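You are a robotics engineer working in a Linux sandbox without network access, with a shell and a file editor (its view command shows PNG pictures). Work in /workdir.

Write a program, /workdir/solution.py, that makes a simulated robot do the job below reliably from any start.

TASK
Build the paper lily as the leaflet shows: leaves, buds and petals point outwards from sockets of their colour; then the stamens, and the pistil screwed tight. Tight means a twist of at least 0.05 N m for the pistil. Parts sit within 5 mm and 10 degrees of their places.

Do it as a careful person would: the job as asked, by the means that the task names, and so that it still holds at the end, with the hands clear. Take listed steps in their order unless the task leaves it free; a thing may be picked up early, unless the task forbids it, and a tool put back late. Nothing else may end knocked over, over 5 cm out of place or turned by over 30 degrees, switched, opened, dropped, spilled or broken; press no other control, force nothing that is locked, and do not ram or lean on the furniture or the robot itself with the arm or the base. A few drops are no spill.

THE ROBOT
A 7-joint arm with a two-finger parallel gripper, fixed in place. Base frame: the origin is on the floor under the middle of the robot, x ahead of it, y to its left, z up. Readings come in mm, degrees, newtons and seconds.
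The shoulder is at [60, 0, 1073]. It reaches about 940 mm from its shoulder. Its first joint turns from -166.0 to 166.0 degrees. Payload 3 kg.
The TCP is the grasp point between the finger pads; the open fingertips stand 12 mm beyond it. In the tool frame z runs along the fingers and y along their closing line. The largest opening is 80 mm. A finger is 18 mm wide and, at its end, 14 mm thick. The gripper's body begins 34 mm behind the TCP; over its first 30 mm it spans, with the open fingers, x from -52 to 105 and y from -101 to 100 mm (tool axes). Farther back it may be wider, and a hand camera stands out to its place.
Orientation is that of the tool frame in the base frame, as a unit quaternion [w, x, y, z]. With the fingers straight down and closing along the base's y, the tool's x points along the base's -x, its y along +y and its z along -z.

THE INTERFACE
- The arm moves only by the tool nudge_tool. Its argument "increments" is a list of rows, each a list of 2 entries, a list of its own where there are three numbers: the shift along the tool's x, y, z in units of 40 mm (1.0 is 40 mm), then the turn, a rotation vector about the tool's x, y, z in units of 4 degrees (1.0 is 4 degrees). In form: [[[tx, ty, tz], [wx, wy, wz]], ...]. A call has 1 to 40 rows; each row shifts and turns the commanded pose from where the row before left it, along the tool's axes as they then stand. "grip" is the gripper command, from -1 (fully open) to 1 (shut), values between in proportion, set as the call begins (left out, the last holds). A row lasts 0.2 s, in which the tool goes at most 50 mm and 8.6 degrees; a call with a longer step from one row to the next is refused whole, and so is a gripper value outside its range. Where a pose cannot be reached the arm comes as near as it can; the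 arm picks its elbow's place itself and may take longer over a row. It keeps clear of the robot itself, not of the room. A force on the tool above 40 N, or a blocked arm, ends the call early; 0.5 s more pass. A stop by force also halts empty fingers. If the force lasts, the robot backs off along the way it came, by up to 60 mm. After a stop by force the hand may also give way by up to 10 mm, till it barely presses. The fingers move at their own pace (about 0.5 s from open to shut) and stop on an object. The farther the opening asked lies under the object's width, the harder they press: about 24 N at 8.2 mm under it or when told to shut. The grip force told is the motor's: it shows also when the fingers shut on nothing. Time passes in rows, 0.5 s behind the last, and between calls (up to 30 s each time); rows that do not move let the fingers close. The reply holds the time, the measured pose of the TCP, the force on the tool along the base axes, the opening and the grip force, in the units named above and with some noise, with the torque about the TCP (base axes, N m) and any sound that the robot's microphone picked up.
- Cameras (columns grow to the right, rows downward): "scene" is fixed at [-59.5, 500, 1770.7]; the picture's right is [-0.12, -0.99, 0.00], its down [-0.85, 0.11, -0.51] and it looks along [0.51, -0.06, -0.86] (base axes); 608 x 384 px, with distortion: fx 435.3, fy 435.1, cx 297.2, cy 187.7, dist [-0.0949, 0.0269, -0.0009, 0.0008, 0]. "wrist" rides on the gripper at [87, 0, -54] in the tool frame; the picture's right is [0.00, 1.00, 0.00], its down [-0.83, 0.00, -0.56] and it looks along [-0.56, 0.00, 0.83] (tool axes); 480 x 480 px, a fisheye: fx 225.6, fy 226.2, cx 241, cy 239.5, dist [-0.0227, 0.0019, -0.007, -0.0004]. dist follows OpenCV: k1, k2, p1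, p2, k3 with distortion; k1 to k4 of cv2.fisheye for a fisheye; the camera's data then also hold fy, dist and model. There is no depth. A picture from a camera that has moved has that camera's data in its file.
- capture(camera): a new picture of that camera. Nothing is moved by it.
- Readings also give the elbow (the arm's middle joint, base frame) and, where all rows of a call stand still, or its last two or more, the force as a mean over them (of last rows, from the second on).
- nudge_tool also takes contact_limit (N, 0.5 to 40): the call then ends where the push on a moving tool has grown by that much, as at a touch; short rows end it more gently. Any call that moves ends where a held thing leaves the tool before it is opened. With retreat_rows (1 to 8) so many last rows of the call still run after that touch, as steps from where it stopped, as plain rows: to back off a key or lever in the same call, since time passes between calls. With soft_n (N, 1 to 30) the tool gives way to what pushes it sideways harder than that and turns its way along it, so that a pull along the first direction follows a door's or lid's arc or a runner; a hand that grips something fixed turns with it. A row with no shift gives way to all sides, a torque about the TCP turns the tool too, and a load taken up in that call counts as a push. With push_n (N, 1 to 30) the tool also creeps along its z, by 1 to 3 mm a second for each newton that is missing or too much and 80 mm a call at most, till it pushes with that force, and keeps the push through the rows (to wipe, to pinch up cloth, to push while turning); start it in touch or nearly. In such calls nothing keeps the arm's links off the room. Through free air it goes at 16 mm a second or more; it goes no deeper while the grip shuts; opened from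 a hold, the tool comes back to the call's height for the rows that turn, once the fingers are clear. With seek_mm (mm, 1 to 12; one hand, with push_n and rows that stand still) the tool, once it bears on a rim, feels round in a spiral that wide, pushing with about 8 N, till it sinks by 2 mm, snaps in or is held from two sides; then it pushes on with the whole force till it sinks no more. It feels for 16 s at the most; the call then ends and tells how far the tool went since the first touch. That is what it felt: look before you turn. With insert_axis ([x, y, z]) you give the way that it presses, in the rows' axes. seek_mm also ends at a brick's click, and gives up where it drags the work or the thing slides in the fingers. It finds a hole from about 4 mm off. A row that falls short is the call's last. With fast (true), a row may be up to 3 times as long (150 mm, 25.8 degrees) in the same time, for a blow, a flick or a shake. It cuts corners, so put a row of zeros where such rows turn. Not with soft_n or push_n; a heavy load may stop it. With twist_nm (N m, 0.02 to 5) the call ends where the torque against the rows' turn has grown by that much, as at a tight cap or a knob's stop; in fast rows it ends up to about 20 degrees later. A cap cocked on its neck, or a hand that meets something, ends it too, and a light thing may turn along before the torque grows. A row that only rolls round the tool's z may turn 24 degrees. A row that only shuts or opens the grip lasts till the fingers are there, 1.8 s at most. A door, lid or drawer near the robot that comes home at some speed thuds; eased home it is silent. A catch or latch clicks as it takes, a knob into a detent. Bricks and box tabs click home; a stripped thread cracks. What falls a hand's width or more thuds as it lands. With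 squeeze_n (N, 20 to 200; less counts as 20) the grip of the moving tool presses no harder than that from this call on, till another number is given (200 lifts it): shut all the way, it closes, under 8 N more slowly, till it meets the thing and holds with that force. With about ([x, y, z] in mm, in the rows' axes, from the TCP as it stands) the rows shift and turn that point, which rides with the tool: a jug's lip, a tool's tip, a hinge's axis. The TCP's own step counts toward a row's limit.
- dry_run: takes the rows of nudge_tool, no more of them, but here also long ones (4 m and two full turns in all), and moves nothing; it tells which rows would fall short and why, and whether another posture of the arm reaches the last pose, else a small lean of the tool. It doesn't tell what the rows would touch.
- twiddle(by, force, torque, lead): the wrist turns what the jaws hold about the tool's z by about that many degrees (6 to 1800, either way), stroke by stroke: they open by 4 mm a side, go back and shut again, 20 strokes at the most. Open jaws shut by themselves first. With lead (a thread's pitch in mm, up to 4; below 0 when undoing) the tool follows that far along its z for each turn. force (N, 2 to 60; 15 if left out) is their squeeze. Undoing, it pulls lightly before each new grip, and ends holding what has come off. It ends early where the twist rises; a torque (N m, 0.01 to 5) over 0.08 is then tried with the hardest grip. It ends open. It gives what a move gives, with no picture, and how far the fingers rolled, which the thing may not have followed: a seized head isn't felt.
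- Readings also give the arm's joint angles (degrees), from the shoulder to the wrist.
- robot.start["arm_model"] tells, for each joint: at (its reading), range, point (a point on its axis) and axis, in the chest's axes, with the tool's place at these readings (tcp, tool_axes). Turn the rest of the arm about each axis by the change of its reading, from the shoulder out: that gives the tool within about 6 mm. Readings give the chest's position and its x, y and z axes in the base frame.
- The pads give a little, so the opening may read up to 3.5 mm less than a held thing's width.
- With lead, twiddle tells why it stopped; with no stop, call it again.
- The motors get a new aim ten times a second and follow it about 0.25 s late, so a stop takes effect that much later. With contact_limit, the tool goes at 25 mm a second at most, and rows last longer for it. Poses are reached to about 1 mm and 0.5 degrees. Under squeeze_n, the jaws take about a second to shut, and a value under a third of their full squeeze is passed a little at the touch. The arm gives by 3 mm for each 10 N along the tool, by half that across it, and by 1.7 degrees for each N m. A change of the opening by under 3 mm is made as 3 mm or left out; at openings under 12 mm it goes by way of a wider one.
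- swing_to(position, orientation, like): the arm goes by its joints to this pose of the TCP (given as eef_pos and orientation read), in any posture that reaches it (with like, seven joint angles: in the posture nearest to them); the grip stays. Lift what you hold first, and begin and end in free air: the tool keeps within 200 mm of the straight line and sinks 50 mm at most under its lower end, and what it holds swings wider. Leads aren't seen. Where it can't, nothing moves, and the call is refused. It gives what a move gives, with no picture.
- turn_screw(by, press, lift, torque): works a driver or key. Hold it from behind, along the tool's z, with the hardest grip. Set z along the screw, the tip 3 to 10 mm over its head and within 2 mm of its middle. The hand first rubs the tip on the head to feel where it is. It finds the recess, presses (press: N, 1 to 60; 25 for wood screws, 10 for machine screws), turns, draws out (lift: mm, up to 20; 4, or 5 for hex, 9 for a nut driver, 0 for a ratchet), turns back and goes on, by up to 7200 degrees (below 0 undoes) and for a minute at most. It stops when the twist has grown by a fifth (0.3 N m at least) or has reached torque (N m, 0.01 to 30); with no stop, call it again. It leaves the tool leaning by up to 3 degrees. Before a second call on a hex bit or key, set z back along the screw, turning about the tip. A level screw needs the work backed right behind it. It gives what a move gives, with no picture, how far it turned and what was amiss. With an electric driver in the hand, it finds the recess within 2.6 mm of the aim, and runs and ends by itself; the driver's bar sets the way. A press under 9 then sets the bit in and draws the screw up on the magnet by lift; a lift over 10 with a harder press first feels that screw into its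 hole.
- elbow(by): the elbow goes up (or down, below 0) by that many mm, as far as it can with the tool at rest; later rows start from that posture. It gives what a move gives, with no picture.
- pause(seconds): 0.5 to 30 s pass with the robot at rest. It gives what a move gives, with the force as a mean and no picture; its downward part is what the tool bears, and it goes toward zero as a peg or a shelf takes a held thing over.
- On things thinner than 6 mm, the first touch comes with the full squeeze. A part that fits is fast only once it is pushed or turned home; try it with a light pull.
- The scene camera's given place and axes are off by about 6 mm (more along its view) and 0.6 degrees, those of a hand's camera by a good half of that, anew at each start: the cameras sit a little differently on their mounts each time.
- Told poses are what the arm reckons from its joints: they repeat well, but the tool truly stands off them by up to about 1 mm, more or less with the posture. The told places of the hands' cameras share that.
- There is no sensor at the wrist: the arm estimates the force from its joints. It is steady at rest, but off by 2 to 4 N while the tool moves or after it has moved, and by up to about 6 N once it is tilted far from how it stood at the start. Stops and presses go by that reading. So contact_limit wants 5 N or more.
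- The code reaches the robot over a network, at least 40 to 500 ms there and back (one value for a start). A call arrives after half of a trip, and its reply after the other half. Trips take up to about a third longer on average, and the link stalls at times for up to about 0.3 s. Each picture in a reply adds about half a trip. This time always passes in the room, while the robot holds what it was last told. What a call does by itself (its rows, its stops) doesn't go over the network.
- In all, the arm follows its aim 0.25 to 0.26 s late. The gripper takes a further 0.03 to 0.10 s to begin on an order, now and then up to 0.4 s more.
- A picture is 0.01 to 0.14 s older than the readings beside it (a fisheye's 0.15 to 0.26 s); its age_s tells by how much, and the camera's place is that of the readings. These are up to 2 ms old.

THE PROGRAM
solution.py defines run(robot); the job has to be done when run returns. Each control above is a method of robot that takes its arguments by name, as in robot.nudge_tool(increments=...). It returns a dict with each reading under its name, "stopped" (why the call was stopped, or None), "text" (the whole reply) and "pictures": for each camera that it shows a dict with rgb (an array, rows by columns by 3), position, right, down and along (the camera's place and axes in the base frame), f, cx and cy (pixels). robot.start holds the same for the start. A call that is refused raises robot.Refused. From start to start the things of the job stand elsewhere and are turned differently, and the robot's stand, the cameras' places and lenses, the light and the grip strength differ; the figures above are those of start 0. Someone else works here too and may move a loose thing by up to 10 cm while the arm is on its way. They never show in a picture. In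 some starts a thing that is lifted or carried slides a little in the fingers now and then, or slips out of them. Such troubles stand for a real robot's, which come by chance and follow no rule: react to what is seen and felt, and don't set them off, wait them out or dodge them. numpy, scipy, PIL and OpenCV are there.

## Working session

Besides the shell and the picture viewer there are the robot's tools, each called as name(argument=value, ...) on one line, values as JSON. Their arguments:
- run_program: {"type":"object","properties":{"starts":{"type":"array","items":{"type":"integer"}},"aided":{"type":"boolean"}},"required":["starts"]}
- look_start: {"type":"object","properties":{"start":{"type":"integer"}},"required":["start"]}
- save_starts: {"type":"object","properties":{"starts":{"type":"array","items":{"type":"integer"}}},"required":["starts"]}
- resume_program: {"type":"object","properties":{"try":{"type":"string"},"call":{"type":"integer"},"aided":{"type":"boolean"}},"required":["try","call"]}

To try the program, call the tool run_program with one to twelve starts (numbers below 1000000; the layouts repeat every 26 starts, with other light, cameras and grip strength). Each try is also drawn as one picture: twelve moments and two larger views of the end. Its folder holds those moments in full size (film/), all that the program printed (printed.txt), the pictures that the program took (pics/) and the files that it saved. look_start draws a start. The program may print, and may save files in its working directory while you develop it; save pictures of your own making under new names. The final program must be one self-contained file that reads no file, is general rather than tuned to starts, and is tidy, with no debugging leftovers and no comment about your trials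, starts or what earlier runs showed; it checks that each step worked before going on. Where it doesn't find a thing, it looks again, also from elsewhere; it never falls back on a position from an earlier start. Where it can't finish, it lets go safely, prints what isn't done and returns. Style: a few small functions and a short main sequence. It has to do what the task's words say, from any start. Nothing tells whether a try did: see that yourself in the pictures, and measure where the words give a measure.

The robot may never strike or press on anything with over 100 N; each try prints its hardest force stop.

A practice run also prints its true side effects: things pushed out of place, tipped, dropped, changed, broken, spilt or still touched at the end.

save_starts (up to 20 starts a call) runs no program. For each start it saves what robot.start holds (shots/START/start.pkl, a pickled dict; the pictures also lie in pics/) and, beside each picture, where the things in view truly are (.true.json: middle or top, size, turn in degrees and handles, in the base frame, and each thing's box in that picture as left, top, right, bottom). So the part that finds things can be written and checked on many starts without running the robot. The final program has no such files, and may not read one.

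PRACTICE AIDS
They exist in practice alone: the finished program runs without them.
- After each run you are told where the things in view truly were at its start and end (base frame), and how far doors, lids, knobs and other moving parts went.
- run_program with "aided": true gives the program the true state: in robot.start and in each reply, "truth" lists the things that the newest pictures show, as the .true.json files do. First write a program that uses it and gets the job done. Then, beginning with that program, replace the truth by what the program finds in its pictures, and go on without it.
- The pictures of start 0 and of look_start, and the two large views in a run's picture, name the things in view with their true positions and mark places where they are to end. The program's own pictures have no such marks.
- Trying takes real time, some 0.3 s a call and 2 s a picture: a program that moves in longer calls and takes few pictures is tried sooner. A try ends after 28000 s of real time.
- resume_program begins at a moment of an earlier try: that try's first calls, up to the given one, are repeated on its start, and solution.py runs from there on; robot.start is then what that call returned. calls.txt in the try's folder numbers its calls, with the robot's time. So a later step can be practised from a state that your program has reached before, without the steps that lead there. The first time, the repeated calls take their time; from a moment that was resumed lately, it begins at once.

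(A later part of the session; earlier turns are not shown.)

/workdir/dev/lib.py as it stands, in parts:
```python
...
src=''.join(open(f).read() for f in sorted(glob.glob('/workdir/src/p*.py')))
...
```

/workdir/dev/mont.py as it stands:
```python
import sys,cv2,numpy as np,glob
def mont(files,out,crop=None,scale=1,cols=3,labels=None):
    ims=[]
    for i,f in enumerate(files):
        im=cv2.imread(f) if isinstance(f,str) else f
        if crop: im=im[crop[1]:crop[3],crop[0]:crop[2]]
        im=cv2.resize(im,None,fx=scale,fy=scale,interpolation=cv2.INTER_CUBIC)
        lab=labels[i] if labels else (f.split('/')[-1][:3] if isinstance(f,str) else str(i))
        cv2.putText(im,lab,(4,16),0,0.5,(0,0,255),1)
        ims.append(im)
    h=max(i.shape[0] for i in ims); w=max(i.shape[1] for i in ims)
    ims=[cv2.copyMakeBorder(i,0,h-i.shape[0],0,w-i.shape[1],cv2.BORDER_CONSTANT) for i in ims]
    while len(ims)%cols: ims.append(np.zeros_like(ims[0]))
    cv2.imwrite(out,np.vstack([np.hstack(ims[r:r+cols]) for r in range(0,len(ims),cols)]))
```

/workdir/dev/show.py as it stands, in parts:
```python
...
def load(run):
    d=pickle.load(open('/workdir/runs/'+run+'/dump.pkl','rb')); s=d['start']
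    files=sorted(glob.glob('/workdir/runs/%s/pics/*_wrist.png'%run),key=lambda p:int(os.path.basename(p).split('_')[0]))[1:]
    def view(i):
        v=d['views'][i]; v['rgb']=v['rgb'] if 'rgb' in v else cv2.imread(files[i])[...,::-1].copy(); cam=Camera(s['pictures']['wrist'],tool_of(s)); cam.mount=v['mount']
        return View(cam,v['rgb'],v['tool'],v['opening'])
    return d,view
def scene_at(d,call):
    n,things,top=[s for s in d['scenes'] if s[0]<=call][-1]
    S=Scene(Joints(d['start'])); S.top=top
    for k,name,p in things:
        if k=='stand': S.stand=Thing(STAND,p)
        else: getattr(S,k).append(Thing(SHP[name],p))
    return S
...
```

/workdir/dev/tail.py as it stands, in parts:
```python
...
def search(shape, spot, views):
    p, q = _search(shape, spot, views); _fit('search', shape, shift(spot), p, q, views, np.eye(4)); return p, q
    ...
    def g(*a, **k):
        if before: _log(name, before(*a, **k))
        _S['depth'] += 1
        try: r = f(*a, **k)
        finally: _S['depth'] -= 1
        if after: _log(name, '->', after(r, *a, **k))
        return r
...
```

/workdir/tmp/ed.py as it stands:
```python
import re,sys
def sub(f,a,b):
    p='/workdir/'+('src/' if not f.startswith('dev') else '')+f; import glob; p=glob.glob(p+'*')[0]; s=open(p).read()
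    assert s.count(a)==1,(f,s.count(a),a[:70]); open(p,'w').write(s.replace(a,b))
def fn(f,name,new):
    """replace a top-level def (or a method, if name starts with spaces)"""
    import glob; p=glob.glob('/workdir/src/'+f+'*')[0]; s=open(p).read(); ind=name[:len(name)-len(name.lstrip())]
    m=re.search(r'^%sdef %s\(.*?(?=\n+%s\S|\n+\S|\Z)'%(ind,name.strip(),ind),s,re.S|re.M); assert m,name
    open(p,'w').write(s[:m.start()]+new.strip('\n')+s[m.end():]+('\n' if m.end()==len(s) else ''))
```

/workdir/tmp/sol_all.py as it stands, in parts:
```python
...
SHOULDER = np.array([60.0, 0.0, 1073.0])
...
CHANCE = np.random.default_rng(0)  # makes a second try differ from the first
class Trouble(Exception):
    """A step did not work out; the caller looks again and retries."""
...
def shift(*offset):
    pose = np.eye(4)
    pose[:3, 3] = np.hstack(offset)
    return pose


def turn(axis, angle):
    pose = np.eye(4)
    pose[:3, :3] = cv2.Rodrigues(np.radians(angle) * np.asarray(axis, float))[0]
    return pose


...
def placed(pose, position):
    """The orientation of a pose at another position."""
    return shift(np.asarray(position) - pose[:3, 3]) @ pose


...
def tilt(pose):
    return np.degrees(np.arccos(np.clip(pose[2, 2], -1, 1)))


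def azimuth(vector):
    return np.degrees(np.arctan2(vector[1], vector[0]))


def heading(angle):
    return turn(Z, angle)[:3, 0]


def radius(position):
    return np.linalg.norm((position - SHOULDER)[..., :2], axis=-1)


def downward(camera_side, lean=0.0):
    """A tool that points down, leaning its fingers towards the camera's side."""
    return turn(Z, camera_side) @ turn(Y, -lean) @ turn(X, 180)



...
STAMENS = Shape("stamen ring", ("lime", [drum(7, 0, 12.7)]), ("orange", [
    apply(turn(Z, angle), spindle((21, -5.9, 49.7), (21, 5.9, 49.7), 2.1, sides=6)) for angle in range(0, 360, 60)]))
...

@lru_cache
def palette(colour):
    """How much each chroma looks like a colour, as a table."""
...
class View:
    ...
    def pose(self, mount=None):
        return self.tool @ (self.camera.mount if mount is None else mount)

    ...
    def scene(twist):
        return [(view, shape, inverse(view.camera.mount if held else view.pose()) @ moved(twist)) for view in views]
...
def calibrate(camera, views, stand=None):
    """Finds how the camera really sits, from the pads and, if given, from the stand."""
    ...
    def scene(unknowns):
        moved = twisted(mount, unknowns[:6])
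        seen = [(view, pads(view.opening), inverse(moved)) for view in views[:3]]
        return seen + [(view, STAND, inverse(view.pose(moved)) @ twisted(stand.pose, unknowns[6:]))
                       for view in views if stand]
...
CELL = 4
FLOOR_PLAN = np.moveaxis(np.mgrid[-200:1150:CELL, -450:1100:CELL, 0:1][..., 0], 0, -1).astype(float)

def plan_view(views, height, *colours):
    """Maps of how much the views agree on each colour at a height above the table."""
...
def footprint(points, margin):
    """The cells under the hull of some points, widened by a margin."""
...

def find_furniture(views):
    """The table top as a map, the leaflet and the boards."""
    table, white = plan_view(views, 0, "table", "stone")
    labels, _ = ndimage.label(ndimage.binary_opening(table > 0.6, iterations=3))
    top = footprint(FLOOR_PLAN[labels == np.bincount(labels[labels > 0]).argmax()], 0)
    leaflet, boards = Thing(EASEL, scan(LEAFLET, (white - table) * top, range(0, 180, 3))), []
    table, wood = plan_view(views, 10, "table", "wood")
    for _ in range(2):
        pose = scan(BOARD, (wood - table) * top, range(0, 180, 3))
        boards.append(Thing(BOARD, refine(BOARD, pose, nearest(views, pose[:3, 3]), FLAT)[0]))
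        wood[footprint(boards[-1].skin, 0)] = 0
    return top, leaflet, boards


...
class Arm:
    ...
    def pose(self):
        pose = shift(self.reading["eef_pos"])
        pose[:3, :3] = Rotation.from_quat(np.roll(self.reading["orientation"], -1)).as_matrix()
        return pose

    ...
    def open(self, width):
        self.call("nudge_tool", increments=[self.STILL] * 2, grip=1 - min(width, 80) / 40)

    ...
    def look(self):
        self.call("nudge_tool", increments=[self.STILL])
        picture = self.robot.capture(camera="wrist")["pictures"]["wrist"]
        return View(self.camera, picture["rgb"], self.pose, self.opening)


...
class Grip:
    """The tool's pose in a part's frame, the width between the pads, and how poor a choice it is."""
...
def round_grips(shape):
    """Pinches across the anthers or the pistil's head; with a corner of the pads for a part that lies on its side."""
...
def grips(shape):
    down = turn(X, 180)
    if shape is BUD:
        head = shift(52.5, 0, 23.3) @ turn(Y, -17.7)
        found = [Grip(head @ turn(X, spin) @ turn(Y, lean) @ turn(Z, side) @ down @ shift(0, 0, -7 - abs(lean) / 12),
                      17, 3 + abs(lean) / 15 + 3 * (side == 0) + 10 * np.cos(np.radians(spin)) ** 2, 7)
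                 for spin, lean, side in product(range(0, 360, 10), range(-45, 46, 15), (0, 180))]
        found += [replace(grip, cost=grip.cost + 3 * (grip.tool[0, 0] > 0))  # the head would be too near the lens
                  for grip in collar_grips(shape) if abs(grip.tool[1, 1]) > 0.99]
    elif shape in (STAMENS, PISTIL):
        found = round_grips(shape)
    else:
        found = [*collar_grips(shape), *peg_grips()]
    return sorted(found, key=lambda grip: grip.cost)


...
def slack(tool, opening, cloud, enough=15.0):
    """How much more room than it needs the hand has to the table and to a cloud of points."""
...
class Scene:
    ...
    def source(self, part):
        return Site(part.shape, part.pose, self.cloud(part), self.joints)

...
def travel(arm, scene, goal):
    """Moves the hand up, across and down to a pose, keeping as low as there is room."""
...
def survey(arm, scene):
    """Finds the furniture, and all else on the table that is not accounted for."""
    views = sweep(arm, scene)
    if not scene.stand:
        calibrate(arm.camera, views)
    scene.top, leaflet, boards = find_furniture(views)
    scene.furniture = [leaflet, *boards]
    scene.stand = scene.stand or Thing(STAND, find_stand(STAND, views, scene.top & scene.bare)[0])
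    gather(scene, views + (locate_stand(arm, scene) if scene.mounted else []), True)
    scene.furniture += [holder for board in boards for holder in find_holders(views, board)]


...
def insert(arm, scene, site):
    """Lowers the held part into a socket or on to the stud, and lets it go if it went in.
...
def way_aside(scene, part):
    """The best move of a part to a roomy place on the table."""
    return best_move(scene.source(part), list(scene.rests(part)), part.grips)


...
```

View /workdir/tmp/a.png

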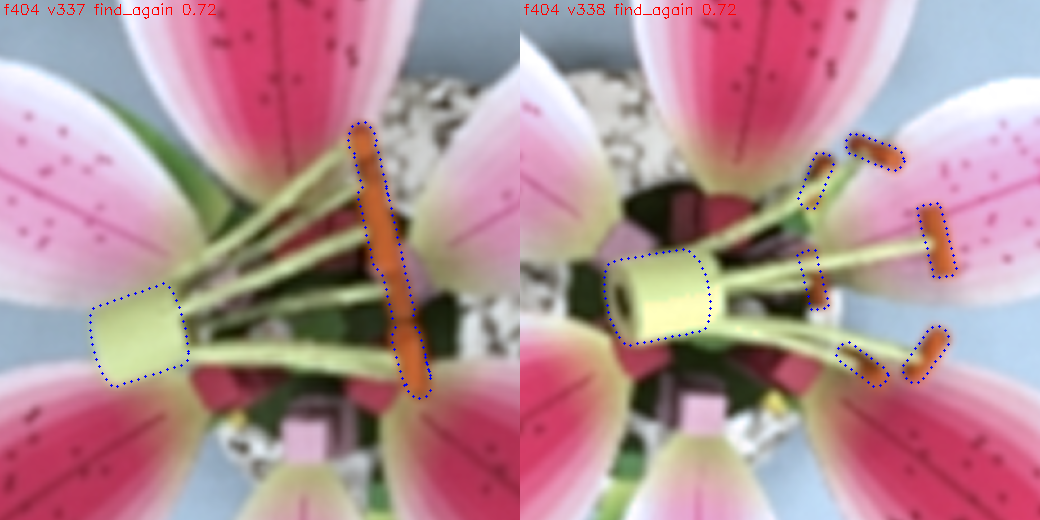

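```bash
cd /workdir && sed -n '/^STAMENS/,$p' src/p1_shapes.py
```

```text
STAMENS = Shape("stamen ring", ("lime", [drum(7, 0, 12.7)]), ("orange", [
    apply(turn(Z, angle), spindle((21, -5.9, 49.7), (21, 5.9, 49.7), 2.1, sides=6)) for angle in range(0, 360, 60)]))
PISTIL = Shape("pistil", ("lime", [
    spindle(0 * Z, 18.9 * Z, (5.1, 5.1, 3), (0, 0.73, 1)), drum(3, 18.9, 50.2),
    spindle(50.2 * Z, 68.1 * Z, (3, 7.9, 7.9, 5.5), (0, 0.28, 0.88, 1))]))

# Where the parts end, in the frame of the stand, in the leaflet's order.
SEATS = {shape: [turn(Z, angle) @ shift(offset, 0, height) for angle in angles] for shape, offset, height, angles in (
    (LEAF, 48, 36.6, (90, 210, 330)), (BUD, 48, 36.6, (30, 150)), (PINK, 21, 109.6, (90, 210, 330)),
    (RED, 18, 116.1, (30, 150, 270)), (STAMENS, 0, 113, (0,)), (PISTIL, 0, 128, (0,)))}

# The pitch with which a part lies on the table, the right way up.
RESTING = {LEAF: 17, PINK: 20, RED: 24}
# The attitudes in which the other parts stay put.
STEADY = {BUD: [turn(X, 80), turn(X, -80), turn(Y, 27)], STAMENS: [np.eye(4)], PISTIL: [np.eye(4)]}
# How far above its seat a part meets the stud; pegs meet their socket's rim 11 mm above it.
LEADS = {STAMENS: 25, PISTIL: 10}


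def sockets(shape, depth):
    return [apply(seat, pillar(11.3, -3.1 - depth, -3.1)) for seat in SEATS[shape]]


def holes(*shapes):
    return [apply(seat, pillar(6.8, -3.2, -3.1)) for shape in shapes for seat in SEATS[shape]]


STAND = Shape(
    "stand", ("stone", [drum(68, 0, 22, 48)]), ("green", sockets(LEAF, 11.5)), ("yellow", sockets(BUD, 11.5)),
    ("dark", holes(LEAF, BUD)), ("green", [drum(5.6, 22, 88), drum(28, 88, 94, 32), drum(7.5, 94, 113)]),
    ("pink", sockets(PINK, 12.5)), ("dark", holes(PINK)), ("crimson", sockets(RED, 19)), ("dark", holes(RED)),
    ("stone", [drum(2.7, 113, 138)]))
BOARD = Shape("board", ("wood", [box((-115, -105, 9.9), (115, 105, 10))]))  # its sides are too dark to fit
BOARD.skin = np.mgrid[-115.5:115.5:59j, -105.5:105.5:54j, 10:11].reshape(3, -1).T
HOLDER = Shape("holder", ("wood", [pillar(11.3, -14.1, -3.1)]), ("dark", [pillar(6.8, -3.2, -3.1)]))
LEAFLET = Shape("leaflet", ("stone", [prism([(-96, 0), (96, 0), (0, 268)], -210, 210)]))
EASEL = Shape("easel", ("stone", [LEAFLET.corners * (1.08, 1.04, 1.02)]), grain=7)  # the room kept round the leaflet


# How far a pose may be off, in mm and degrees, for a part that lies about and for one that was put into a socket.
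LYING, SOCKETED = (3, 8), (0.8, 0.8, 0.3, 2, 2, 2)
FLAT = (4, 4, 0.1, 0.01, 0.01, 2)  # and for a thing that stands flat


@dataclass(eq=False)
class Thing:
    shape: Shape
    pose: np.ndarray
    doubt: tuple = LYING
    barred: list = field(default_factory=list)  # the grips that have failed on it

    @property
    def middle(self):
        return apply(self.pose, self.shape.middle)

    @property
    def skin(self):
        return apply(self.pose, self.shape.skin)

    @property
    def plugged(self):
        """Whether it stands with its peg in a socket."""
        return self.shape not in LEADS and tilt(self.pose) < 10

    @property
    def grips(self):
        return [grip for grip in grips(self.shape) if grip not in self.barred]


def both_fingers(opening, *pieces):
    return [(piece + opening / 2 * Y) * (1, side, 1) for piece in pieces for side in (1, -1)]


PAD = np.array([(-9.3, -5.2), (9.3, -5.2), (9.3, 8.26), (5.4, 12.16), (-5.4, 12.16), (-9.3, 8.26)])


def pads(opening):
    """The black pads as the camera sees them, in the tool frame."""
    pad = np.vstack([prism(PAD, 0.84, 9), prism(PAD * 0.946 + (0, 0.19), 0, 0)])
    return Shape("pads", ("dark", both_fingers(opening, pad)))


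def knuckles(opening):
    links = [((8, -5.2), (14.5, -5.2), (14, -18), (26, -18)), ((14, -18), (27, -18), (11, -24), (11, -35), (27, -35))]
    return both_fingers(opening, *(np.array([(x, y, z) for x in (-10, 10) for y, z in link]) for link in links))


def screen(opening):
    """The parts of the hand that block the camera's view."""
    body = [prism([(21, -35.7), (28, -100)], y, y + 20) for y in range(-100, 100, 20)]
    return both_fingers(opening, prism(PAD, 0, 14)) + knuckles(opening) + body


def fingers(opening):
    return both_fingers(opening, box((-9, 0, -6), (9, 14, 12.2))) + knuckles(opening)


FINGERTIPS = Shape("fingertips", ("dark", fingers(0)[:2]))
LENS = (87, 0, -54)
# The rest of the hand: body, connector, camera, the camera's bracket, the flange's plug and buttons, and wrist.
PALM = [np.vstack([box((-x, -y, z), (x, y, -60)) for x, y, z in (
            (21, 60, -34.7), (13, 92, -34.7), (15, 98, -39.5), (20, 102, -48), (28, 102, -100))]),
        box((-52, -17, -82), (-25, 17, -45)), prism([(100, -53), (116, -72), (93, -87), (77, -68)], -15, 15),
        prism([(25, -92), (80, -67), (88, -82), (25, -110)], -6, 6),
        box((-32, -103, -148), (32, 103, -100)), drum(52, -270, -100, 8)]
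```

```bash
cd /workdir && cat > tmp/e.py <<'EOF'
from ed import *
sub('p4','''@lru_cache
def grips(shape):''','''def foot_grips(width):
    """Pinches across the foot of the stamen ring or the pistil, for one that has fallen where its top is hemmed in."""
    for yaw, lean, side in product(range(0, 360, 20), range(80, 181, 20), (0, 180)):
        axes = turn(Z, yaw) @ turn(Y, lean) @ turn(Z, side) @ turn(X, 180)
        yield Grip(shift(0, 0, 3.5) @ axes @ shift(0, 0, -8), width, 20, 8)


@lru_cache
def grips(shape):''')
sub('p4','''        found = round_grips(shape)
''','''        found = [*round_grips(shape), *foot_grips(14 if shape is STAMENS else 10.2)]
''')
sub('p2','np.mgrid[-200:1150:CELL, -450:1100:CELL, 0:1]','np.mgrid[-352:1150:CELL, -1102:1100:CELL, 0:1]')
sub('p2','''def find_furniture(views):
    """The table top as a map, the leaflet and the boards."""
    table, white = plan_view(views, 0, "table", "stone")
    labels, _ = ndimage.label(ndimage.binary_opening(table > 0.6, iterations=3))
    top = footprint(FLOOR_PLAN[labels == np.bincount(labels[labels > 0]).argmax()], 0)
''','''def find_table(views):
    """The table top as a map."""
    labels, count = ndimage.label(ndimage.binary_opening(plan_view(views, 0, "table")[0] > 0.6, iterations=3))
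    if not count:
        raise Trouble("the table is not to be seen")
    return footprint(FLOOR_PLAN[labels == np.bincount(labels[labels > 0]).argmax()], 0)


def find_furniture(views, top):
    """The leaflet and the boards."""
    table, white = plan_view(views, 0, "table", "stone")
''')
sub('p2','    return top, leaflet, boards','    return leaflet, boards')
fn('p6','sweep','''
def look_down(arm, scene, stations, height):
    """Views from some stations round the robot, given by reach and side; never quite the same ones twice."""
    views = []
    for reach, side in CHANCE.uniform(-1, 1, 2) * (20, 6) + stations:
        travel(arm, scene, placed(downward(side - 8, 25), (*SHOULDER[:2], height) + reach * heading(side)))
        views.append(arm.look())
    return views


def sweep(arm, scene):
    """Views of the whole table, as far as it is within reach."""
    sides = azimuth((FLOOR_PLAN - SHOULDER)[scene.top & (radius(FLOOR_PLAN) < 900)].T)
    sides = np.linspace(min(sides.max() - 11, 100), max(sides.min() + 11, -100), 5)
    return look_down(arm, scene, [*product([510], sides), *product([710], sides[::-1])], 1060)
''')
sub('p6','''    views = sweep(arm, scene)
    if not scene.stand:
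        calibrate(arm.camera, views)
    scene.top, leaflet, boards = find_furniture(views)
''','''    if not scene.stand:
        scene.top = find_table(look_down(arm, scene, [(450, -60), (450, 0), (450, 60)], 1170))
    views = sweep(arm, scene)
    if not scene.stand:
        calibrate(arm.camera, views)
    scene.top = find_table(views)
    leaflet, boards = find_furniture(views, scene.top)
''')
EOF
cd tmp && python3 e.py; cd ..; ./mk; cat dev/lib.py | head -20; grep -n "find_furniture\|sweep\|survey" dev/tail.py | cut -c1-200; cat > tmp/t.py <<'EOF'
import sys; sys.path.insert(0,'dev')
from show import *
import glob,re,time
def fix(S):
    if S.top.shape!=FLOOR_PLAN.shape[:2]:
        top=np.zeros(FLOOR_PLAN.shape[:2],bool); top[38:38+338,163:163+388]=S.top; S.top=top
    return S
for f in sorted(glob.glob('/workdir/runs/0[34]*_*/log.txt')):
    run=f.split('/')[3]
    if int(run[:3])<35: continue
    L=open(f).read().split('\n'); last=None; done=set()
    for l in L:
        m=re.search(r'inspect -> (\D+) ([-\d. ]+) r\d+ low ([-\d.]+)',l)
        if m: last=(m.group(1),np.array(m.group(2).split(),float),float(m.group(3)))
        if 'carry none' in l and (key:=(last[0],)+tuple((last[1][:2]/15).round())) not in done:
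            done.add(key)
            try: S=fix(scene_at(load(run)[0],int(l.split()[0][1:])))
            except Exception as e: continue
            c=[t for t in S.loose if t.shape.name==last[0]]
            if not c: continue
            part=min(c,key=lambda t:np.linalg.norm(t.pose[:3,3]-last[1][:3]))
            if np.linalg.norm((part.middle-S.stand.middle)[:2])>150 or np.linalg.norm(part.pose[:3,3]-last[1][:3])>2: continue
            t=time.time(); m=way_aside(S,part); src=S.source(part)
            rooms=[min(slack(part.pose@g.tool,g.opening,src.all,3),slack(part.pose@g.tool,g.width,src.others,3)) for g in grips(part.shape) if (part.pose@g.tool)[2,2]<-0.5]
            print(run,l.split()[0],last[0],'m%d'%len(S.mounted),'low',last[2],'tilt %.0f'%tilt(part.pose),'d%.0f'%np.linalg.norm((part.middle-S.stand.middle)[:2]),'move %.1f'%m.cost,'best room %.1f'%max(rooms,default=-99),'covered',src.covered,'%.0fs'%(time.time()-t))
EOF
./py tmp/t.py
```

```text
2073 solution.py
import sys,pickle,time,glob,os
src=''.join(open(f).read() for f in sorted(glob.glob('/workdir/src/p*.py')))
open('/workdir/tmp/sol_all.py','w').write(src)
exec(compile(src,'/workdir/tmp/sol_all.py','exec'))
from mont import mont
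np.set_printoptions(linewidth=200,precision=2,suppress=True)
def eul(p): return np.r_[p[:3,3],Rotation.from_matrix(p[:3,:3]).as_euler('ZYX',degrees=True)].round(1)
def ypr(pos,*a):
    p=shift(pos); p[:3,:3]=Rotation.from_euler('ZYX',a,degrees=True).as_matrix(); return p
def tool_of(r):
    p=shift(r['eef_pos']); p[:3,:3]=Rotation.from_quat(np.roll(r['orientation'],-1)).as_matrix(); return p
def loadn(n,cal=True):
    d=pickle.load(open(f'/workdir/data/s{n}.pkl','rb')); cam=Camera(d['start']['pictures']['wrist'],tool_of(d['start']))
    mk=lambda:[View(cam,v['pic']['rgb'],v['tool'],v['opening']) for v in d['views']]
    if cal: calibrate(cam,mk()[1:4])
    truth={}
    for v in d['views']:
        for t in v['truth']: truth[(t['name'],tuple(np.round(np.array(t['centre'])[:2])))]=t
    return cam,mk(),list(truth.values())
def draw(view,items,size=300,pad=14,box=None):
35:    if who not in ('search', 'find_holders', 'find_stand', 'find_furniture', 'track', 'find_swung'): _fit(who, shape, pose, p, q, views, frame)
85:_wrap('survey', None, lambda r, arm, sc, *a: 'stand %s r%d loose %d' % (_eul(sc.stand.pose), radius(sc.stand.pose[:3, 3]), len(sc.loose)) + _snap(sc))
035_start30 c1358 pink petal m6 low 51.6 tilt 51 d58 move inf best room -2.9 covered False 2s
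035_start30 c1386 pink petal m6 low 22.7 tilt 144 d46 move inf best room -3.1 covered False 1s
035_start30 c1451 pink petal m6 low 22.9 tilt 4 d69 move inf best room -2.2 covered False 1s
037_start29 c987 red petal m8 low 0.4 tilt 47 d70 move inf best room -2.9 covered True 1s
037_start29 c1122 red petal m9 low -7.6 tilt 70 d69 move inf best room -2.8 covered True 1s
037_start29 c1294 red petal m10 low 20.9 tilt 142 d65 move inf best room -1.8 covered False 0s
037_start30 c142 bud m0 low -0.1 tilt 80 d110 move 7.5 best room 2.3 covered False 1s
037_start35 c905 red petal m9 low 34.2 tilt 6 d85 move inf best room -11.1 covered False 1s
038_start30 c144 bud m0 low -0.3 tilt 80 d110 move 7.9 best room 2.3 covered False 1s
041_start82 c120 bud m0 low -0.1 tilt 80 d111 move 7.4 best room 2.3 covered False 1s
041_start84 c1166 pistil m12 low 99.1 tilt 16 d1 move inf best room -4.5 covered False 0s
041_start84 c1188 pistil m12 low 137.9 tilt 89 d26 move inf best room -0.5 covered False 0s
041_start85 c1240 red petal m8 low 46.9 tilt 54 d69 move inf best room -3.3 covered False 1s
041_start85 c1260 red petal m8 low 66.5 tilt 51 d67 move inf best room -0.8 covered False 1s
042_start81 c898 pink petal m6 low 34.2 tilt 26 d90 move inf best room -2.8 covered False 1s
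042_start81 c957 pink petal m7 low 23.6 tilt 0 d78 move inf best room -1.0 covered False 1s
042_start83 c759 pink petal m5 low 2.0 tilt 35 d62 move inf best room -1.8 covered True 1s
042_start83 c891 pink petal m6 low 2.6 tilt 39 d58 move inf best room -1.6 covered True 1s
042_start83 c1120 pink petal m7 low 2.5 tilt 51 d59 move inf best room -2.6 covered True 0s
042_start83 c1165 pink petal m7 low -5.3 tilt 56 d92 move inf best room -1.8 covered True 0s
042_start83 c1214 pink petal m7 low 7.2 tilt 68 d104 move inf best room -3.6 covered True 0s
042_start84 c852 pink petal m7 low -0.1 tilt 160 d107 move inf best room -3.9 covered False 0s
042_start84 c868 pink petal m7 low -0.8 tilt 160 d103 move inf best room -4.0 covered True 0s
042_start84 c910 pink petal m7 low 0.8 tilt 158 d101 move inf best room -8.9 covered True 0s
042_start84 c1012 pink petal m7 low -0.2 tilt 160 d91 move inf best room -3.4 covered True 0s
042_start84 c1107 pink petal m7 low 0.9 tilt 160 d96 move inf best room -0.4 covered True 0s
042_start84 c1201 pink petal m7 low 0.3 tilt 160 d92 move inf best room -2.3 covered True 0s
042_start84 c1306 pink petal m7 low -0.4 tilt 160 d90 move inf best room -3.6 covered True 0s
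042_start84 c1613 pink petal m7 low -0.8 tilt 173 d90 move inf best room -4.2 covered True 0s
042_start84 c1729 pink petal m7 low 0.0 tilt 40 d74 move inf best room -3.1 covered True 0s
042_start84 c1808 pink petal m7 low 0.7 tilt 161 d97 move inf best room -8.2 covered True 0s
042_start84 c1824 pink petal m7 low -0.1 tilt 160 d93 move inf best room -4.1 covered True 0s
042_start84 c1891 pink petal m7 low 0.2 tilt 160 d90 move inf best room -2.4 covered True 0s
042_start84 c1940 pink petal m7 low -0.3 tilt 160 d92 move inf best room -1.3 covered True 0s
042_start84 c1991 pink petal m7 low 0.1 tilt 160 d95 move inf best room -2.5 covered True 0s
042_start84 c2040 pink petal m7 low -0.3 tilt 160 d100 move inf best room -3.1 covered True 0s
042_start84 c2383 pink petal m7 low -0.3 tilt 161 d110 move inf best room 1.7 covered True 0s
042_start84 c2433 pink petal m7 low -0.4 tilt 160 d120 move inf best room 3.0 covered True 0s
042_start84 c2451 pink petal m7 low -0.3 tilt 160 d126 move inf best room 3.0 covered True 0s
042_start84 c2506 pink petal m6 low -0.5 tilt 160 d122 move inf best room 3.0 covered True 0s
042_start87 c841 pink petal m5 low -0.1 tilt 178 d105 move inf best room -1.9 covered True 0s
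044_start109 c652 pink petal m5 low 0.0 tilt 42 d145 move inf best room 0.9 covered True 0s
045_start115 c98 pink petal m0 low 0.0 tilt 20 d103 move inf best room -1.5 covered False 0s
047_start134 c1537 stamen ring m11 low 115.3 tilt 101 d10 move 35.6 best room 3.0 covered False 2s
047_start14 c1214 red petal m8 low 64.4 tilt 52 d68 move inf best room -1.5 covered False 1s
```

```bash
cd /workdir && ./mk && wc -l solution.py src/*.py && awk 'length>120{print FILENAME": "FNR}' src/*.py; cat mk; ls runs 2>/dev/null | tail -5; ls
```

```text
2073 solution.py
  2073 solution.py
    96 src/p0_head.py
   209 src/p1_shapes.py
   400 src/p2_vision.py
   152 src/p3_arm.py
   253 src/p4_plan.py
   157 src/p5_scene.py
   534 src/p6_moves.py
   166 src/p7_job.py
  4040 total
#!/bin/bash
cd /workdir; cat src/p*.py > solution.py; [ "$1" = final ] || cat dev/tail.py $1 >> solution.py; python3 -m py_compile solution.py && wc -l solution.py
047_start134
047_start14
047_start142
047_start15
047_start16
__pycache__
data
dev
lg
mk
pics
py
runs
shots
sm
solution.py
src
start0
tmp
tr
```

```bash
cd /workdir && cat src/p7_job.py
```

```text
# ---------------------------------------------------------------- making room

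def clear(arm, scene, taken_up):
    """Sets aside the loose parts that would lie under or close beside what taken_up(shape) stands for."""
    def in_the_way(part):
        if np.linalg.norm(part.middle - scene.stand.pose[:3, 3]) > 280:
            return False
        ghost = thinned(np.vstack([taken_up(part.shape) + 6 * way for way in (X, -X, Y, -Y, -Z)]), 3)
        source = Site(part.shape, part.pose, np.vstack([scene.cloud(part), ghost]), arm.joints)
        return (cKDTree(ghost).query(part.skin)[0].min() < 6
                or not best_move(source, list(scene.rests(part)), grips(part.shape)).grip)
    for _ in range(10):
        part = next(filter(in_the_way, scene.loose), None)
        if part:
            views = inspect(arm, scene, part)
            if in_the_way(part):
                carry(arm, scene, part, views, way_aside(scene, part))


def clear_flower(arm, scene):
    """Makes room for the flower: each part has to be free once those that go on before it are mounted."""
    order = list(SEATS)
    clear(arm, scene, lambda shape: scene.finished(order[:order.index(shape)]))


def handicap(scene, pose):
    """How awkward the leaves' seats are for the arm with the stand in a pose."""
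    furniture = np.vstack([thing.skin for thing in scene.furniture])
    if gap_in_plan(apply(pose, STAND.corners), furniture) < 5:
        return np.inf
    cloud, total = np.vstack([furniture, apply(pose, STAND.skin)]), 0
    for seat in SEATS[LEAF]:
        site = Site(LEAF, pose @ seat, cloud, scene.joints, scene.stand)
        flat = (grip for grip in grips(LEAF) if grip.cost < 1.5 and site.put(grip) < np.inf and site.effort(grip) < 9)
        total += min((site.strain(grip) for grip in flat), default=10)
    return total


def handier(scene, home):
    """The best pose for the stand within a small shift and turn from where it stood."""
    inward = -heading(azimuth(home[:3, 3] - SHOULDER))
    return min((shift(turn(Z, side)[:3, :3] @ inward * distance) @ home @ turn(Z, angle)
                for distance, side, angle in product((20, 42), (0, 40, -40), (0, 13, -13, 26, -26))),
               key=lambda pose: handicap(scene, pose) + apart(home, pose).sum() / 100)


def shift_stand(arm, scene, home):
    """Sets the stand a little nearer and turns it a little, if the arm cannot serve all its sockets otherwise."""
    if handicap(scene, scene.stand.pose) < 1:
        return
    goal = handier(scene, home)
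    clear(arm, scene, lambda shape: apply(goal, STAND.skin))
    cloud = thinned(scene.cloud(scene.stand), 6)
    holds = [turn(Z, yaw) @ shift(0, 1.5, 108.5) @ downward(side) for yaw in (0, 120, 240) for side in (0, 180)]
    hold = next((hold for hold in holds if all(
        slack(pose @ hold, 62, cloud) > 5 and within_reach(arm, pose @ hold, cloud)
        for pose in (scene.stand.pose, goal))), None)
    if hold is None:
        return
    arm.open(62)
    travel(arm, scene, shift(0, 0, 50) @ scene.stand.pose @ hold)
    quality = refine(STAND, scene.stand.pose, [arm.look()], (1.5, 1))[1]
    if quality < 0.3 or arm.glide(scene.stand.pose @ hold, step=4, contact_limit=8):
        raise Trouble("the stand is not under the fingers")
    arm.shut(40)
    arm.glide(shift(0, 0, 4) @ arm.aim, shift(0, 0, 4) @ goal @ hold, goal @ hold, step=2, rest=2)
    scene.move_stand(arm.pose @ inverse(hold))
    arm.open(62)
    arm.go(shift(0, 0, 50) @ arm.aim, step=10)
    locate_stand(arm, scene)


# ---------------------------------------------------------------- the job

def advance(arm, scene, shape):
    """Looks at the handiest part of a shape, and makes the next move with it unless it is in its seat."""
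    if len(scene.spare(shape)) < scene.missing(shape) or len(scene.boards) < 2:
        survey(arm, scene)
    if not scene.spare(shape):
        raise Trouble(f"no {shape.name} is to be seen")
    part = min(scene.spare(shape), key=lambda part: (
        part.doubt != SOCKETED, len(part.barred) // 3, np.linalg.norm(part.middle - arm.pose[:3, 3])))
    views = inspect(arm, scene, part)
    if scene.sits(part):
        if shape is PISTIL:
            tighten(arm, scene, part)
        return scene.mount(part)
    seats = scene.seats(part)
    carry(arm, scene, part, views, first_move(scene.source(part), seats, scene.stops(part), part.grips), seats)


def build(arm, scene):
    """Mounts the parts in the leaflet's order, and looks the flower over at the end."""
    for _ in range(120):
        if not any(map(scene.missing, SEATS)):
            scene.review(persist(locate_stand, arm, scene))
        shape = next(filter(scene.missing, SEATS), None)
        if shape is None:
            return
        persist(advance, arm, scene, shape)
    raise Trouble(f"the {shape.name} does not get to its seat")


def tighten(arm, scene, pistil):
    """Screws the pistil down till the twist rises, and once more to be sure of it."""
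    cloud = thinned(scene.cloud(), 6)
    tools = (placed(downward(azimuth(pistil.middle - SHOULDER) + swivel), apply(pistil.pose, 67 * Z))
             for swivel in (0, 45, -45, 90, -90, 180))
    tool = next((tool for tool in tools if within_reach(arm, tool, cloud)), None)
    if tool is None:
        raise Trouble("the pistil is out of reach")
    arm.open(30)
    travel(arm, scene, shift(0, 0, HOVER) @ tool)
    arm.settle(tool, contact_limit=8)
    stops = 0
    for _ in range(6):
        stops = stops + 1 if "torque" in (arm.call("twiddle", by=720, force=15, torque=0.08, lead=1) or "") else 0
        if stops == 2:
            break
    arm.aim = arm.pose
    arm.open(30)
    arm.go(shift(0, 0, HOVER) @ arm.aim, step=10)
    if stops < 2:
        raise Trouble("the pistil does not get tight")


def free_hand(arm, scene):
    """Gets the hand empty and clear after a step went wrong."""
    if arm.held and arm.opening < 3:
        give_up(arm, scene, grounded(arm.held.shape, arm.pose @ arm.held.pose))
    arm.glide(shift(0, 0, 30) @ arm.aim, step=10)
    if arm.held:
        put(arm, scene, [])


def persist(step, arm, scene, *arguments):
    """Does a step, and starts it anew whenever it goes wrong."""
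    for attempt in range(10):
        try:
            if attempt:
                free_hand(arm, scene)
            if attempt and scene.stand:
                locate_stand(arm, scene)
            return step(arm, scene, *arguments)
        except Trouble as trouble:
            reason = trouble
    raise reason


def run(robot):
    arm = Arm(robot)
    scene = Scene(arm.joints)
    try:
        persist(survey, arm, scene)
        calibrate(arm.camera, persist(locate_stand, arm, scene), scene.stand)
        with suppress(Trouble):
            persist(shift_stand, arm, scene, scene.stand.pose)
            persist(clear_flower, arm, scene)
        build(arm, scene)
    except Trouble as trouble:
        left = [f"{scene.missing(shape)} x {shape.name}" for shape in SEATS if scene.missing(shape)]
        print(f"Stopped: {trouble}. Not done: {', '.join(left) or 'the last look'}.")
    with suppress(Trouble):
        free_hand(arm, scene)
```

run_program(starts=[15,17,18,19,20,21])

```text
start 15: the program ran to its end; ended at 2394 s after 1459 calls; force stops 0; side effects: none; picture: runs/048_start15/film.png
truly, at the start (base frame, mm): flower stand middle [404.0, -493.0, 809.0], turned 171.0 degrees; paper leaf middle [524.0, -93.0, 745.0], turned 19.0 degrees; paper leaf middle [488.0, -335.0, 749.0], turned -11.0 degrees; paper leaf middle [702.0, -113.0, 745.0], turned 77.0 degrees; paper bud middle [44.0, -837.0, 751.0], turned -62.0 degrees; paper bud middle [129.0, -475.0, 747.0], turned -24.0 degrees; pink petal middle [683.0, -272.0, 749.0], turned 149.0 degrees; pink petal middle [628.0, -360.0, 745.0], turned 40.0 degrees; pink petal middle [308.0, -310.0, 745.0], turned 31.0 degrees; red petal middle [234.0, -402.0, 746.0], turned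 -101.0 degrees; red petal middle [251.0, -558.0, 746.0], turned -97.0 degrees; red petal middle [-99.0, -724.0, 746.0], turned 117.0 degrees; stamen ring middle [332.0, -633.0, 766.0], turned 83.0 degrees; pistil middle [35.0, -639.0, 783.0], turned 144.0 degrees; peg board middle [63.0, -678.0, 750.0], turned -126.0 degrees; leaflet middle [519.0, -721.0, 873.0], turned -142.0 degrees
truly, at the end (base frame, mm): flower stand middle [404.0, -493.0, 809.0], turned 171.0 degrees; paper leaf middle [498.0, -457.0, 780.0], turned 21.0 degrees; paper leaf middle [388.0, -592.0, 780.0], turned -99.0 degrees; paper leaf middle [326.0, -430.0, 780.0], turned 141.0 degrees; paper bud middle [321.0, -525.0, 786.0], turned -159.0 degrees; paper bud middle [472.0, -549.0, 786.0], turned -39.0 degrees; pink petal middle [352.0, -451.0, 852.0], turned 141.0 degrees; pink petal middle [467.0, -469.0, 852.0], turned 21.0 degrees; pink petal middle [393.0, -559.0, 852.0], turned -99.0 degrees; red petal middle [414.0, -431.0, 865.0], turned 81.0 degrees; red petal middle [453.0, -532.0, 865.0], turned -39.0 degrees; red petal middle [345.0, -516.0, 865.0], turned -159.0 degrees; stamen ring middle [404.0, -493.0, 879.0], turned -71.0 degrees; pistil middle [404.0, -493.0, 902.0], turned -47.0 degrees; leaflet middle [519.0, -721.0, 873.0], turned -142.0 degrees; peg board middle [528.0, -248.0, 750.0], turned -135.0 degrees
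mounted 13 calls 1459 cpu 170 MB 313 troubles 5

start 17: the program ran to its end; ended at 1790 s after 1161 calls; force stops 0; side effects: none; picture: runs/048_start17/film.png
truly, at the start (base frame, mm): flower stand middle [530.0, 466.0, 809.0], turned 129.0 degrees; paper leaf middle [66.0, 671.0, 745.0], turned 126.0 degrees; paper leaf middle [332.0, 385.0, 745.0], turned 43.0 degrees; paper leaf middle [436.0, 555.0, 745.0], turned -118.0 degrees; paper bud middle [612.0, 76.0, 751.0], turned -111.0 degrees; paper bud middle [771.0, -29.0, 747.0], turned 57.0 degrees; pink petal middle [252.0, 771.0, 745.0], turned 154.0 degrees; pink petal middle [219.0, 453.0, 745.0], turned -18.0 degrees; pink petal middle [379.0, 627.0, 767.0], turned 45.0 degrees; red petal middle [625.0, 350.0, 746.0], turned -115.0 degrees; red petal middle [468.0, 304.0, 746.0], turned 45.0 degrees; red petal middle [886.0, 281.0, 746.0], turned -35.0 degrees; stamen ring middle [716.0, 389.0, 766.0], turned -38.0 degrees; pistil middle [629.0, 156.0, 783.0], turned -135.0 degrees; peg board middle [672.0, 177.0, 750.0], turned -45.0 degrees
truly, at the end (base frame, mm): flower stand middle [531.0, 466.0, 809.0], turned 129.0 degrees; paper leaf middle [452.0, 403.0, 780.0], turned -141.0 degrees; paper leaf middle [624.0, 429.0, 780.0], turned -21.0 degrees; paper leaf middle [516.0, 566.0, 780.0], turned 99.0 degrees; paper bud middle [448.0, 498.0, 786.0], turned 159.0 degrees; paper bud middle [544.0, 379.0, 786.0], turned -81.0 degrees; pink petal middle [520.0, 532.0, 852.0], turned 99.0 degrees; pink petal middle [478.0, 424.0, 852.0], turned -141.0 degrees; pink petal middle [593.0, 442.0, 852.0], turned -21.0 degrees; red petal middle [472.0, 489.0, 865.0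], turned 159.0 degrees; red petal middle [580.0, 505.0, 865.0], turned 39.0 degrees; red petal middle [540.0, 404.0, 865.0], turned -81.0 degrees; stamen ring middle [531.0, 466.0, 879.0], turned 8.0 degrees; pistil middle [531.0, 466.0, 902.0], turned 147.0 degrees; leaflet middle [777.0, 579.0, 873.0], turned -54.0 degrees; peg board middle [248.0, 601.0, 750.0], turned -45.0 degrees
mounted 13 calls 1161 cpu 144 MB 314 troubles 0

start 18: the program ran to its end; ended at 1859 s after 1218 calls; force stops 0; side effects: none; picture: runs/048_start18/film.png
truly, at the start (base frame, mm): flower stand middle [546.0, 421.0, 809.0], turned -151.0 degrees; paper leaf middle [98.0, 629.0, 749.0], turned 11.0 degrees; paper leaf middle [199.0, 545.0, 767.0], turned 47.0 degrees; paper leaf middle [456.0, 567.0, 745.0], turned -13.0 degrees; paper bud middle [447.0, 292.0, 747.0], turned -111.0 degrees; paper bud middle [774.0, -38.0, 747.0], turned 75.0 degrees; pink petal middle [304.0, 729.0, 745.0], turned 49.0 degrees; pink petal middle [261.0, 455.0, 749.0], turned 154.0 degrees; pink petal middle [198.0, 373.0, 745.0], turned -31.0 degrees; red petal middle [665.0, 302.0, 751.0], turned -82.0 degrees; red petal middle [490.0, 198.0, 746.0], turned 33.0 degrees; red petal middle [835.0, 300.0, 746.0], turned -129.0 degrees; stamen ring middle [570.0, 14.0, 766.0], turned 115.0 degrees; pistil middle [594.0, 120.0, 783.0], turned -135.0 degrees; peg board middle [217.0, 565.0, 750.0], turned -43.0 degrees
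truly, at the end (base frame, mm): flower stand middle [546.0, 420.0, 809.0], turned -151.0 degrees; paper leaf middle [445.0, 423.0, 780.0], turned 179.0 degrees; paper leaf middle [595.0, 332.0, 780.0], turned -61.0 degrees; paper leaf middle [596.0, 505.0, 787.0], turned 59.0 degrees; paper bud middle [634.0, 419.0, 786.0], turned -1.0 degrees; paper bud middle [500.0, 345.0, 786.0], turned -121.0 degrees; pink petal middle [578.0, 362.0, 852.0], turned -61.0 degrees; pink petal middle [479.0, 422.0, 852.0], turned 179.0 degrees; pink petal middle [581.0, 478.0, 852.0], turned 59.0 degrees; red petal middle [608.0, 419.0, 865.0], turned -1.0 degrees; red petal middle [516.0, 475.0, 865.0], turned 119.0 degrees; red petal middle [513.0, 367.0, 865.0], turned -121.0 degrees; stamen ring middle [546.0, 420.0, 879.0], turned 80.0 degrees; pistil middle [546.0, 420.0, 902.0], turned 175.0 degrees; leaflet middle [699.0, 569.0, 873.0], turned -43.0 degrees; peg board middle [217.0, 565.0, 750.0], turned -43.0 degrees
mounted 13 calls 1218 cpu 132 MB 312 troubles 2

start 19: the program ran to its end; ended at 2362 s after 1358 calls; force stops 0; side effects: none; picture: runs/048_start19/film.png
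truly, at the start (base frame, mm): flower stand middle [520.0, 525.0, 809.0], turned 45.0 degrees; paper leaf middle [118.0, 702.0, 754.0], turned -11.0 degrees; paper leaf middle [62.0, 509.0, 745.0], turned -50.0 degrees; paper leaf middle [444.0, 601.0, 745.0], turned 51.0 degrees; paper bud middle [752.0, 406.0, 747.0], turned -144.0 degrees; paper bud middle [461.0, 149.0, 750.0], turned -118.0 degrees; pink petal middle [207.0, 848.0, 745.0], turned 152.0 degrees; pink petal middle [371.0, 725.0, 745.0], turned 174.0 degrees; pink petal middle [370.0, 453.0, 745.0], turned -46.0 degrees; red petal middle [826.0, 106.0, 746.0], turned 62.0 degrees; red petal middle [667.0, 256.0, 773.0], turned 47.0 degrees; red petal middle [789.0, 299.0, 746.0], turned 132.0 degrees; stamen ring middle [467.0, 369.0, 766.0], turned -1.0 degrees; pistil middle [552.0, 153.0, 783.0], turned -133.0 degrees; peg board middle [593.0, 176.0, 750.0], turned -43.0 degrees
truly, at the end (base frame, mm): flower stand middle [520.0, 525.0, 809.0], turned 45.0 degrees; paper leaf middle [494.0, 427.0, 780.0], turned -105.0 degrees; paper leaf middle [617.0, 551.0, 780.0], turned 15.0 degrees; paper leaf middle [448.0, 596.0, 780.0], turned 135.0 degrees; paper bud middle [434.0, 502.0, 786.0], turned -165.0 degrees; paper bud middle [542.0, 610.0, 786.0], turned 75.0 degrees; pink petal middle [502.0, 460.0, 852.0], turned -105.0 degrees; pink petal middle [472.0, 572.0, 852.0], turned 135.0 degrees; pink petal middle [584.0, 542.0, 852.0], turned 15.0 degrees; red petal middle [536.0, 585.0, 865.0], turned 75.0 degrees; red petal middle [564.0, 480.0, 865.0], turned -45.0 degrees; red petal middle [459.0, 508.0, 865.0], turned -165.0 degrees; stamen ring middle [519.0, 524.0, 879.0],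 turned 39.0 degrees; pistil middle [520.0, 525.0, 902.0], turned 42.0 degrees; leaflet middle [646.0, 711.0, 873.0], turned -44.0 degrees; peg board middle [178.0, 599.0, 750.0], turned -45.0 degrees
mounted 13 calls 1358 cpu 148 MB 313 troubles 3

start 20: the program ran to its end; ended at 6035 s after 3696 calls; force stops 0; side effects: lily inner on the floor; picture: runs/048_start20/film.png
truly, at the start (base frame, mm): flower stand middle [618.0, 360.0, 809.0], turned -126.0 degrees; paper leaf middle [242.0, 564.0, 745.0], turned -125.0 degrees; paper leaf middle [348.0, 548.0, 749.0], turned 37.0 degrees; paper leaf middle [395.0, 321.0, 745.0], turned -20.0 degrees; paper bud middle [726.0, -42.0, 751.0], turned -158.0 degrees; paper bud middle [649.0, 196.0, 747.0], turned 36.0 degrees; pink petal middle [481.0, 675.0, 767.0], turned 50.0 degrees; pink petal middle [539.0, 627.0, 767.0], turned 50.0 degrees; pink petal middle [525.0, 244.0, 745.0], turned 120.0 degrees; red petal middle [805.0, 176.0, 751.0], turned -68.0 degrees; red petal middle [593.0, 137.0, 751.0], turned 66.0 degrees; red petal middle [921.0, -107.0, 746.0], turned -161.0 degrees; stamen ring middle [822.0, 299.0, 766.0], turned 21.0 degrees; pistil middle [735.0, 50.0, 783.0], turned -135.0 degrees; peg board middle [468.0, 541.0, 750.0], turned -40.0 degrees
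truly, at the end (base frame, mm): flower stand middle [618.0, 360.0, 809.0], turned -126.0 degrees; paper leaf middle [628.0, 460.0, 780.0], turned 84.0 degrees; paper bud middle [698.0, 396.0, 786.0], turned 24.0 degrees; pink petal middle [625.0, 427.0, 852.0], turned 84.0 degrees; pink petal middle [672.0, 321.0, 852.0], turned -36.0 degrees; red petal middle [675.0, 386.0, 865.0], turned 24.0 degrees; red petal middle [921.0, -107.0, 746.0], turned -161.0 degrees; stamen ring middle [822.0, 299.0, 766.0], turned 21.0 degrees; pistil middle [831.0, -130.0, 747.0], turned 0.0 degrees; peg board middle [778.0, 71.0, 750.0], turned -45.0 degrees
Stopped: the fingers missed the pistil. Not done: 2 x red petal, 1 x stamen ring, 1 x pistil.
mounted 9 calls 3696 cpu 650 MB 523 troubles 28

start 21: the program ran to its end; ended at 1748 s after 1116 calls; force stops 0; side effects: none; picture: runs/048_start21/film.png
truly, at the start (base frame, mm): flower stand middle [602.0, 445.0, 809.0], turned -110.0 degrees; paper leaf middle [144.0, 694.0, 745.0], turned 56.0 degrees; paper leaf middle [270.0, 470.0, 749.0], turned -8.0 degrees; paper leaf middle [408.0, 317.0, 745.0], turned -89.0 degrees; paper bud middle [679.0, 52.0, 773.0], turned 44.0 degrees; paper bud middle [904.0, -6.0, 747.0], turned 156.0 degrees; pink petal middle [291.0, 729.0, 745.0], turned -22.0 degrees; pink petal middle [478.0, 524.0, 745.0], turned 46.0 degrees; pink petal middle [450.0, 699.0, 745.0], turned -153.0 degrees; red petal middle [638.0, 232.0, 751.0], turned -2.0 degrees; red petal middle [501.0, 192.0, 746.0], turned 122.0 degrees; red petal middle [741.0, -27.0, 751.0], turned 150.0 degrees; stamen ring middle [869.0, 285.0, 766.0], turned -92.0 degrees; pistil middle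 [640.0, 84.0, 783.0], turned -136.0 degrees; peg board middle [683.0, 104.0, 750.0], turned -46.0 degrees
truly, at the end (base frame, mm): flower stand middle [602.0, 444.0, 809.0], turned -110.0 degrees; paper leaf middle [584.0, 543.0, 780.0], turned 100.0 degrees; paper leaf middle [697.0, 410.0, 780.0], turned -20.0 degrees; paper leaf middle [525.0, 379.0, 780.0], turned -140.0 degrees; paper bud middle [618.0, 357.0, 786.0], turned -80.0 degrees; paper bud middle [670.0, 501.0, 786.0], turned 40.0 degrees; pink petal middle [551.0, 401.0, 852.0], turned -140.0 degrees; pink petal middle [665.0, 421.0, 852.0], turned -20.0 degrees; pink petal middle [590.0, 510.0, 852.0], turned 100.0 degrees; red petal middle [543.0, 465.0, 865.0], turned 160.0 degrees; red petal middle [650.0, 485.0, 865.0], turned 40.0 degrees; red petal middle [613.0, 383.0, 865.0], turned -80.0 degrees; stamen ring middle [602.0, 444.0, 879.0], turned 62.0 degrees; pistil middle [602.0, 444.0, 902.0], turned -53.0 degrees; peg board middle [282.0, 566.0, 750.0], turned -45.0 degrees; leaflet middle [871.0, 540.0, 873.0], turned -45.0 degrees
mounted 13 calls 1116 cpu 150 MB 311 troubles 2
```

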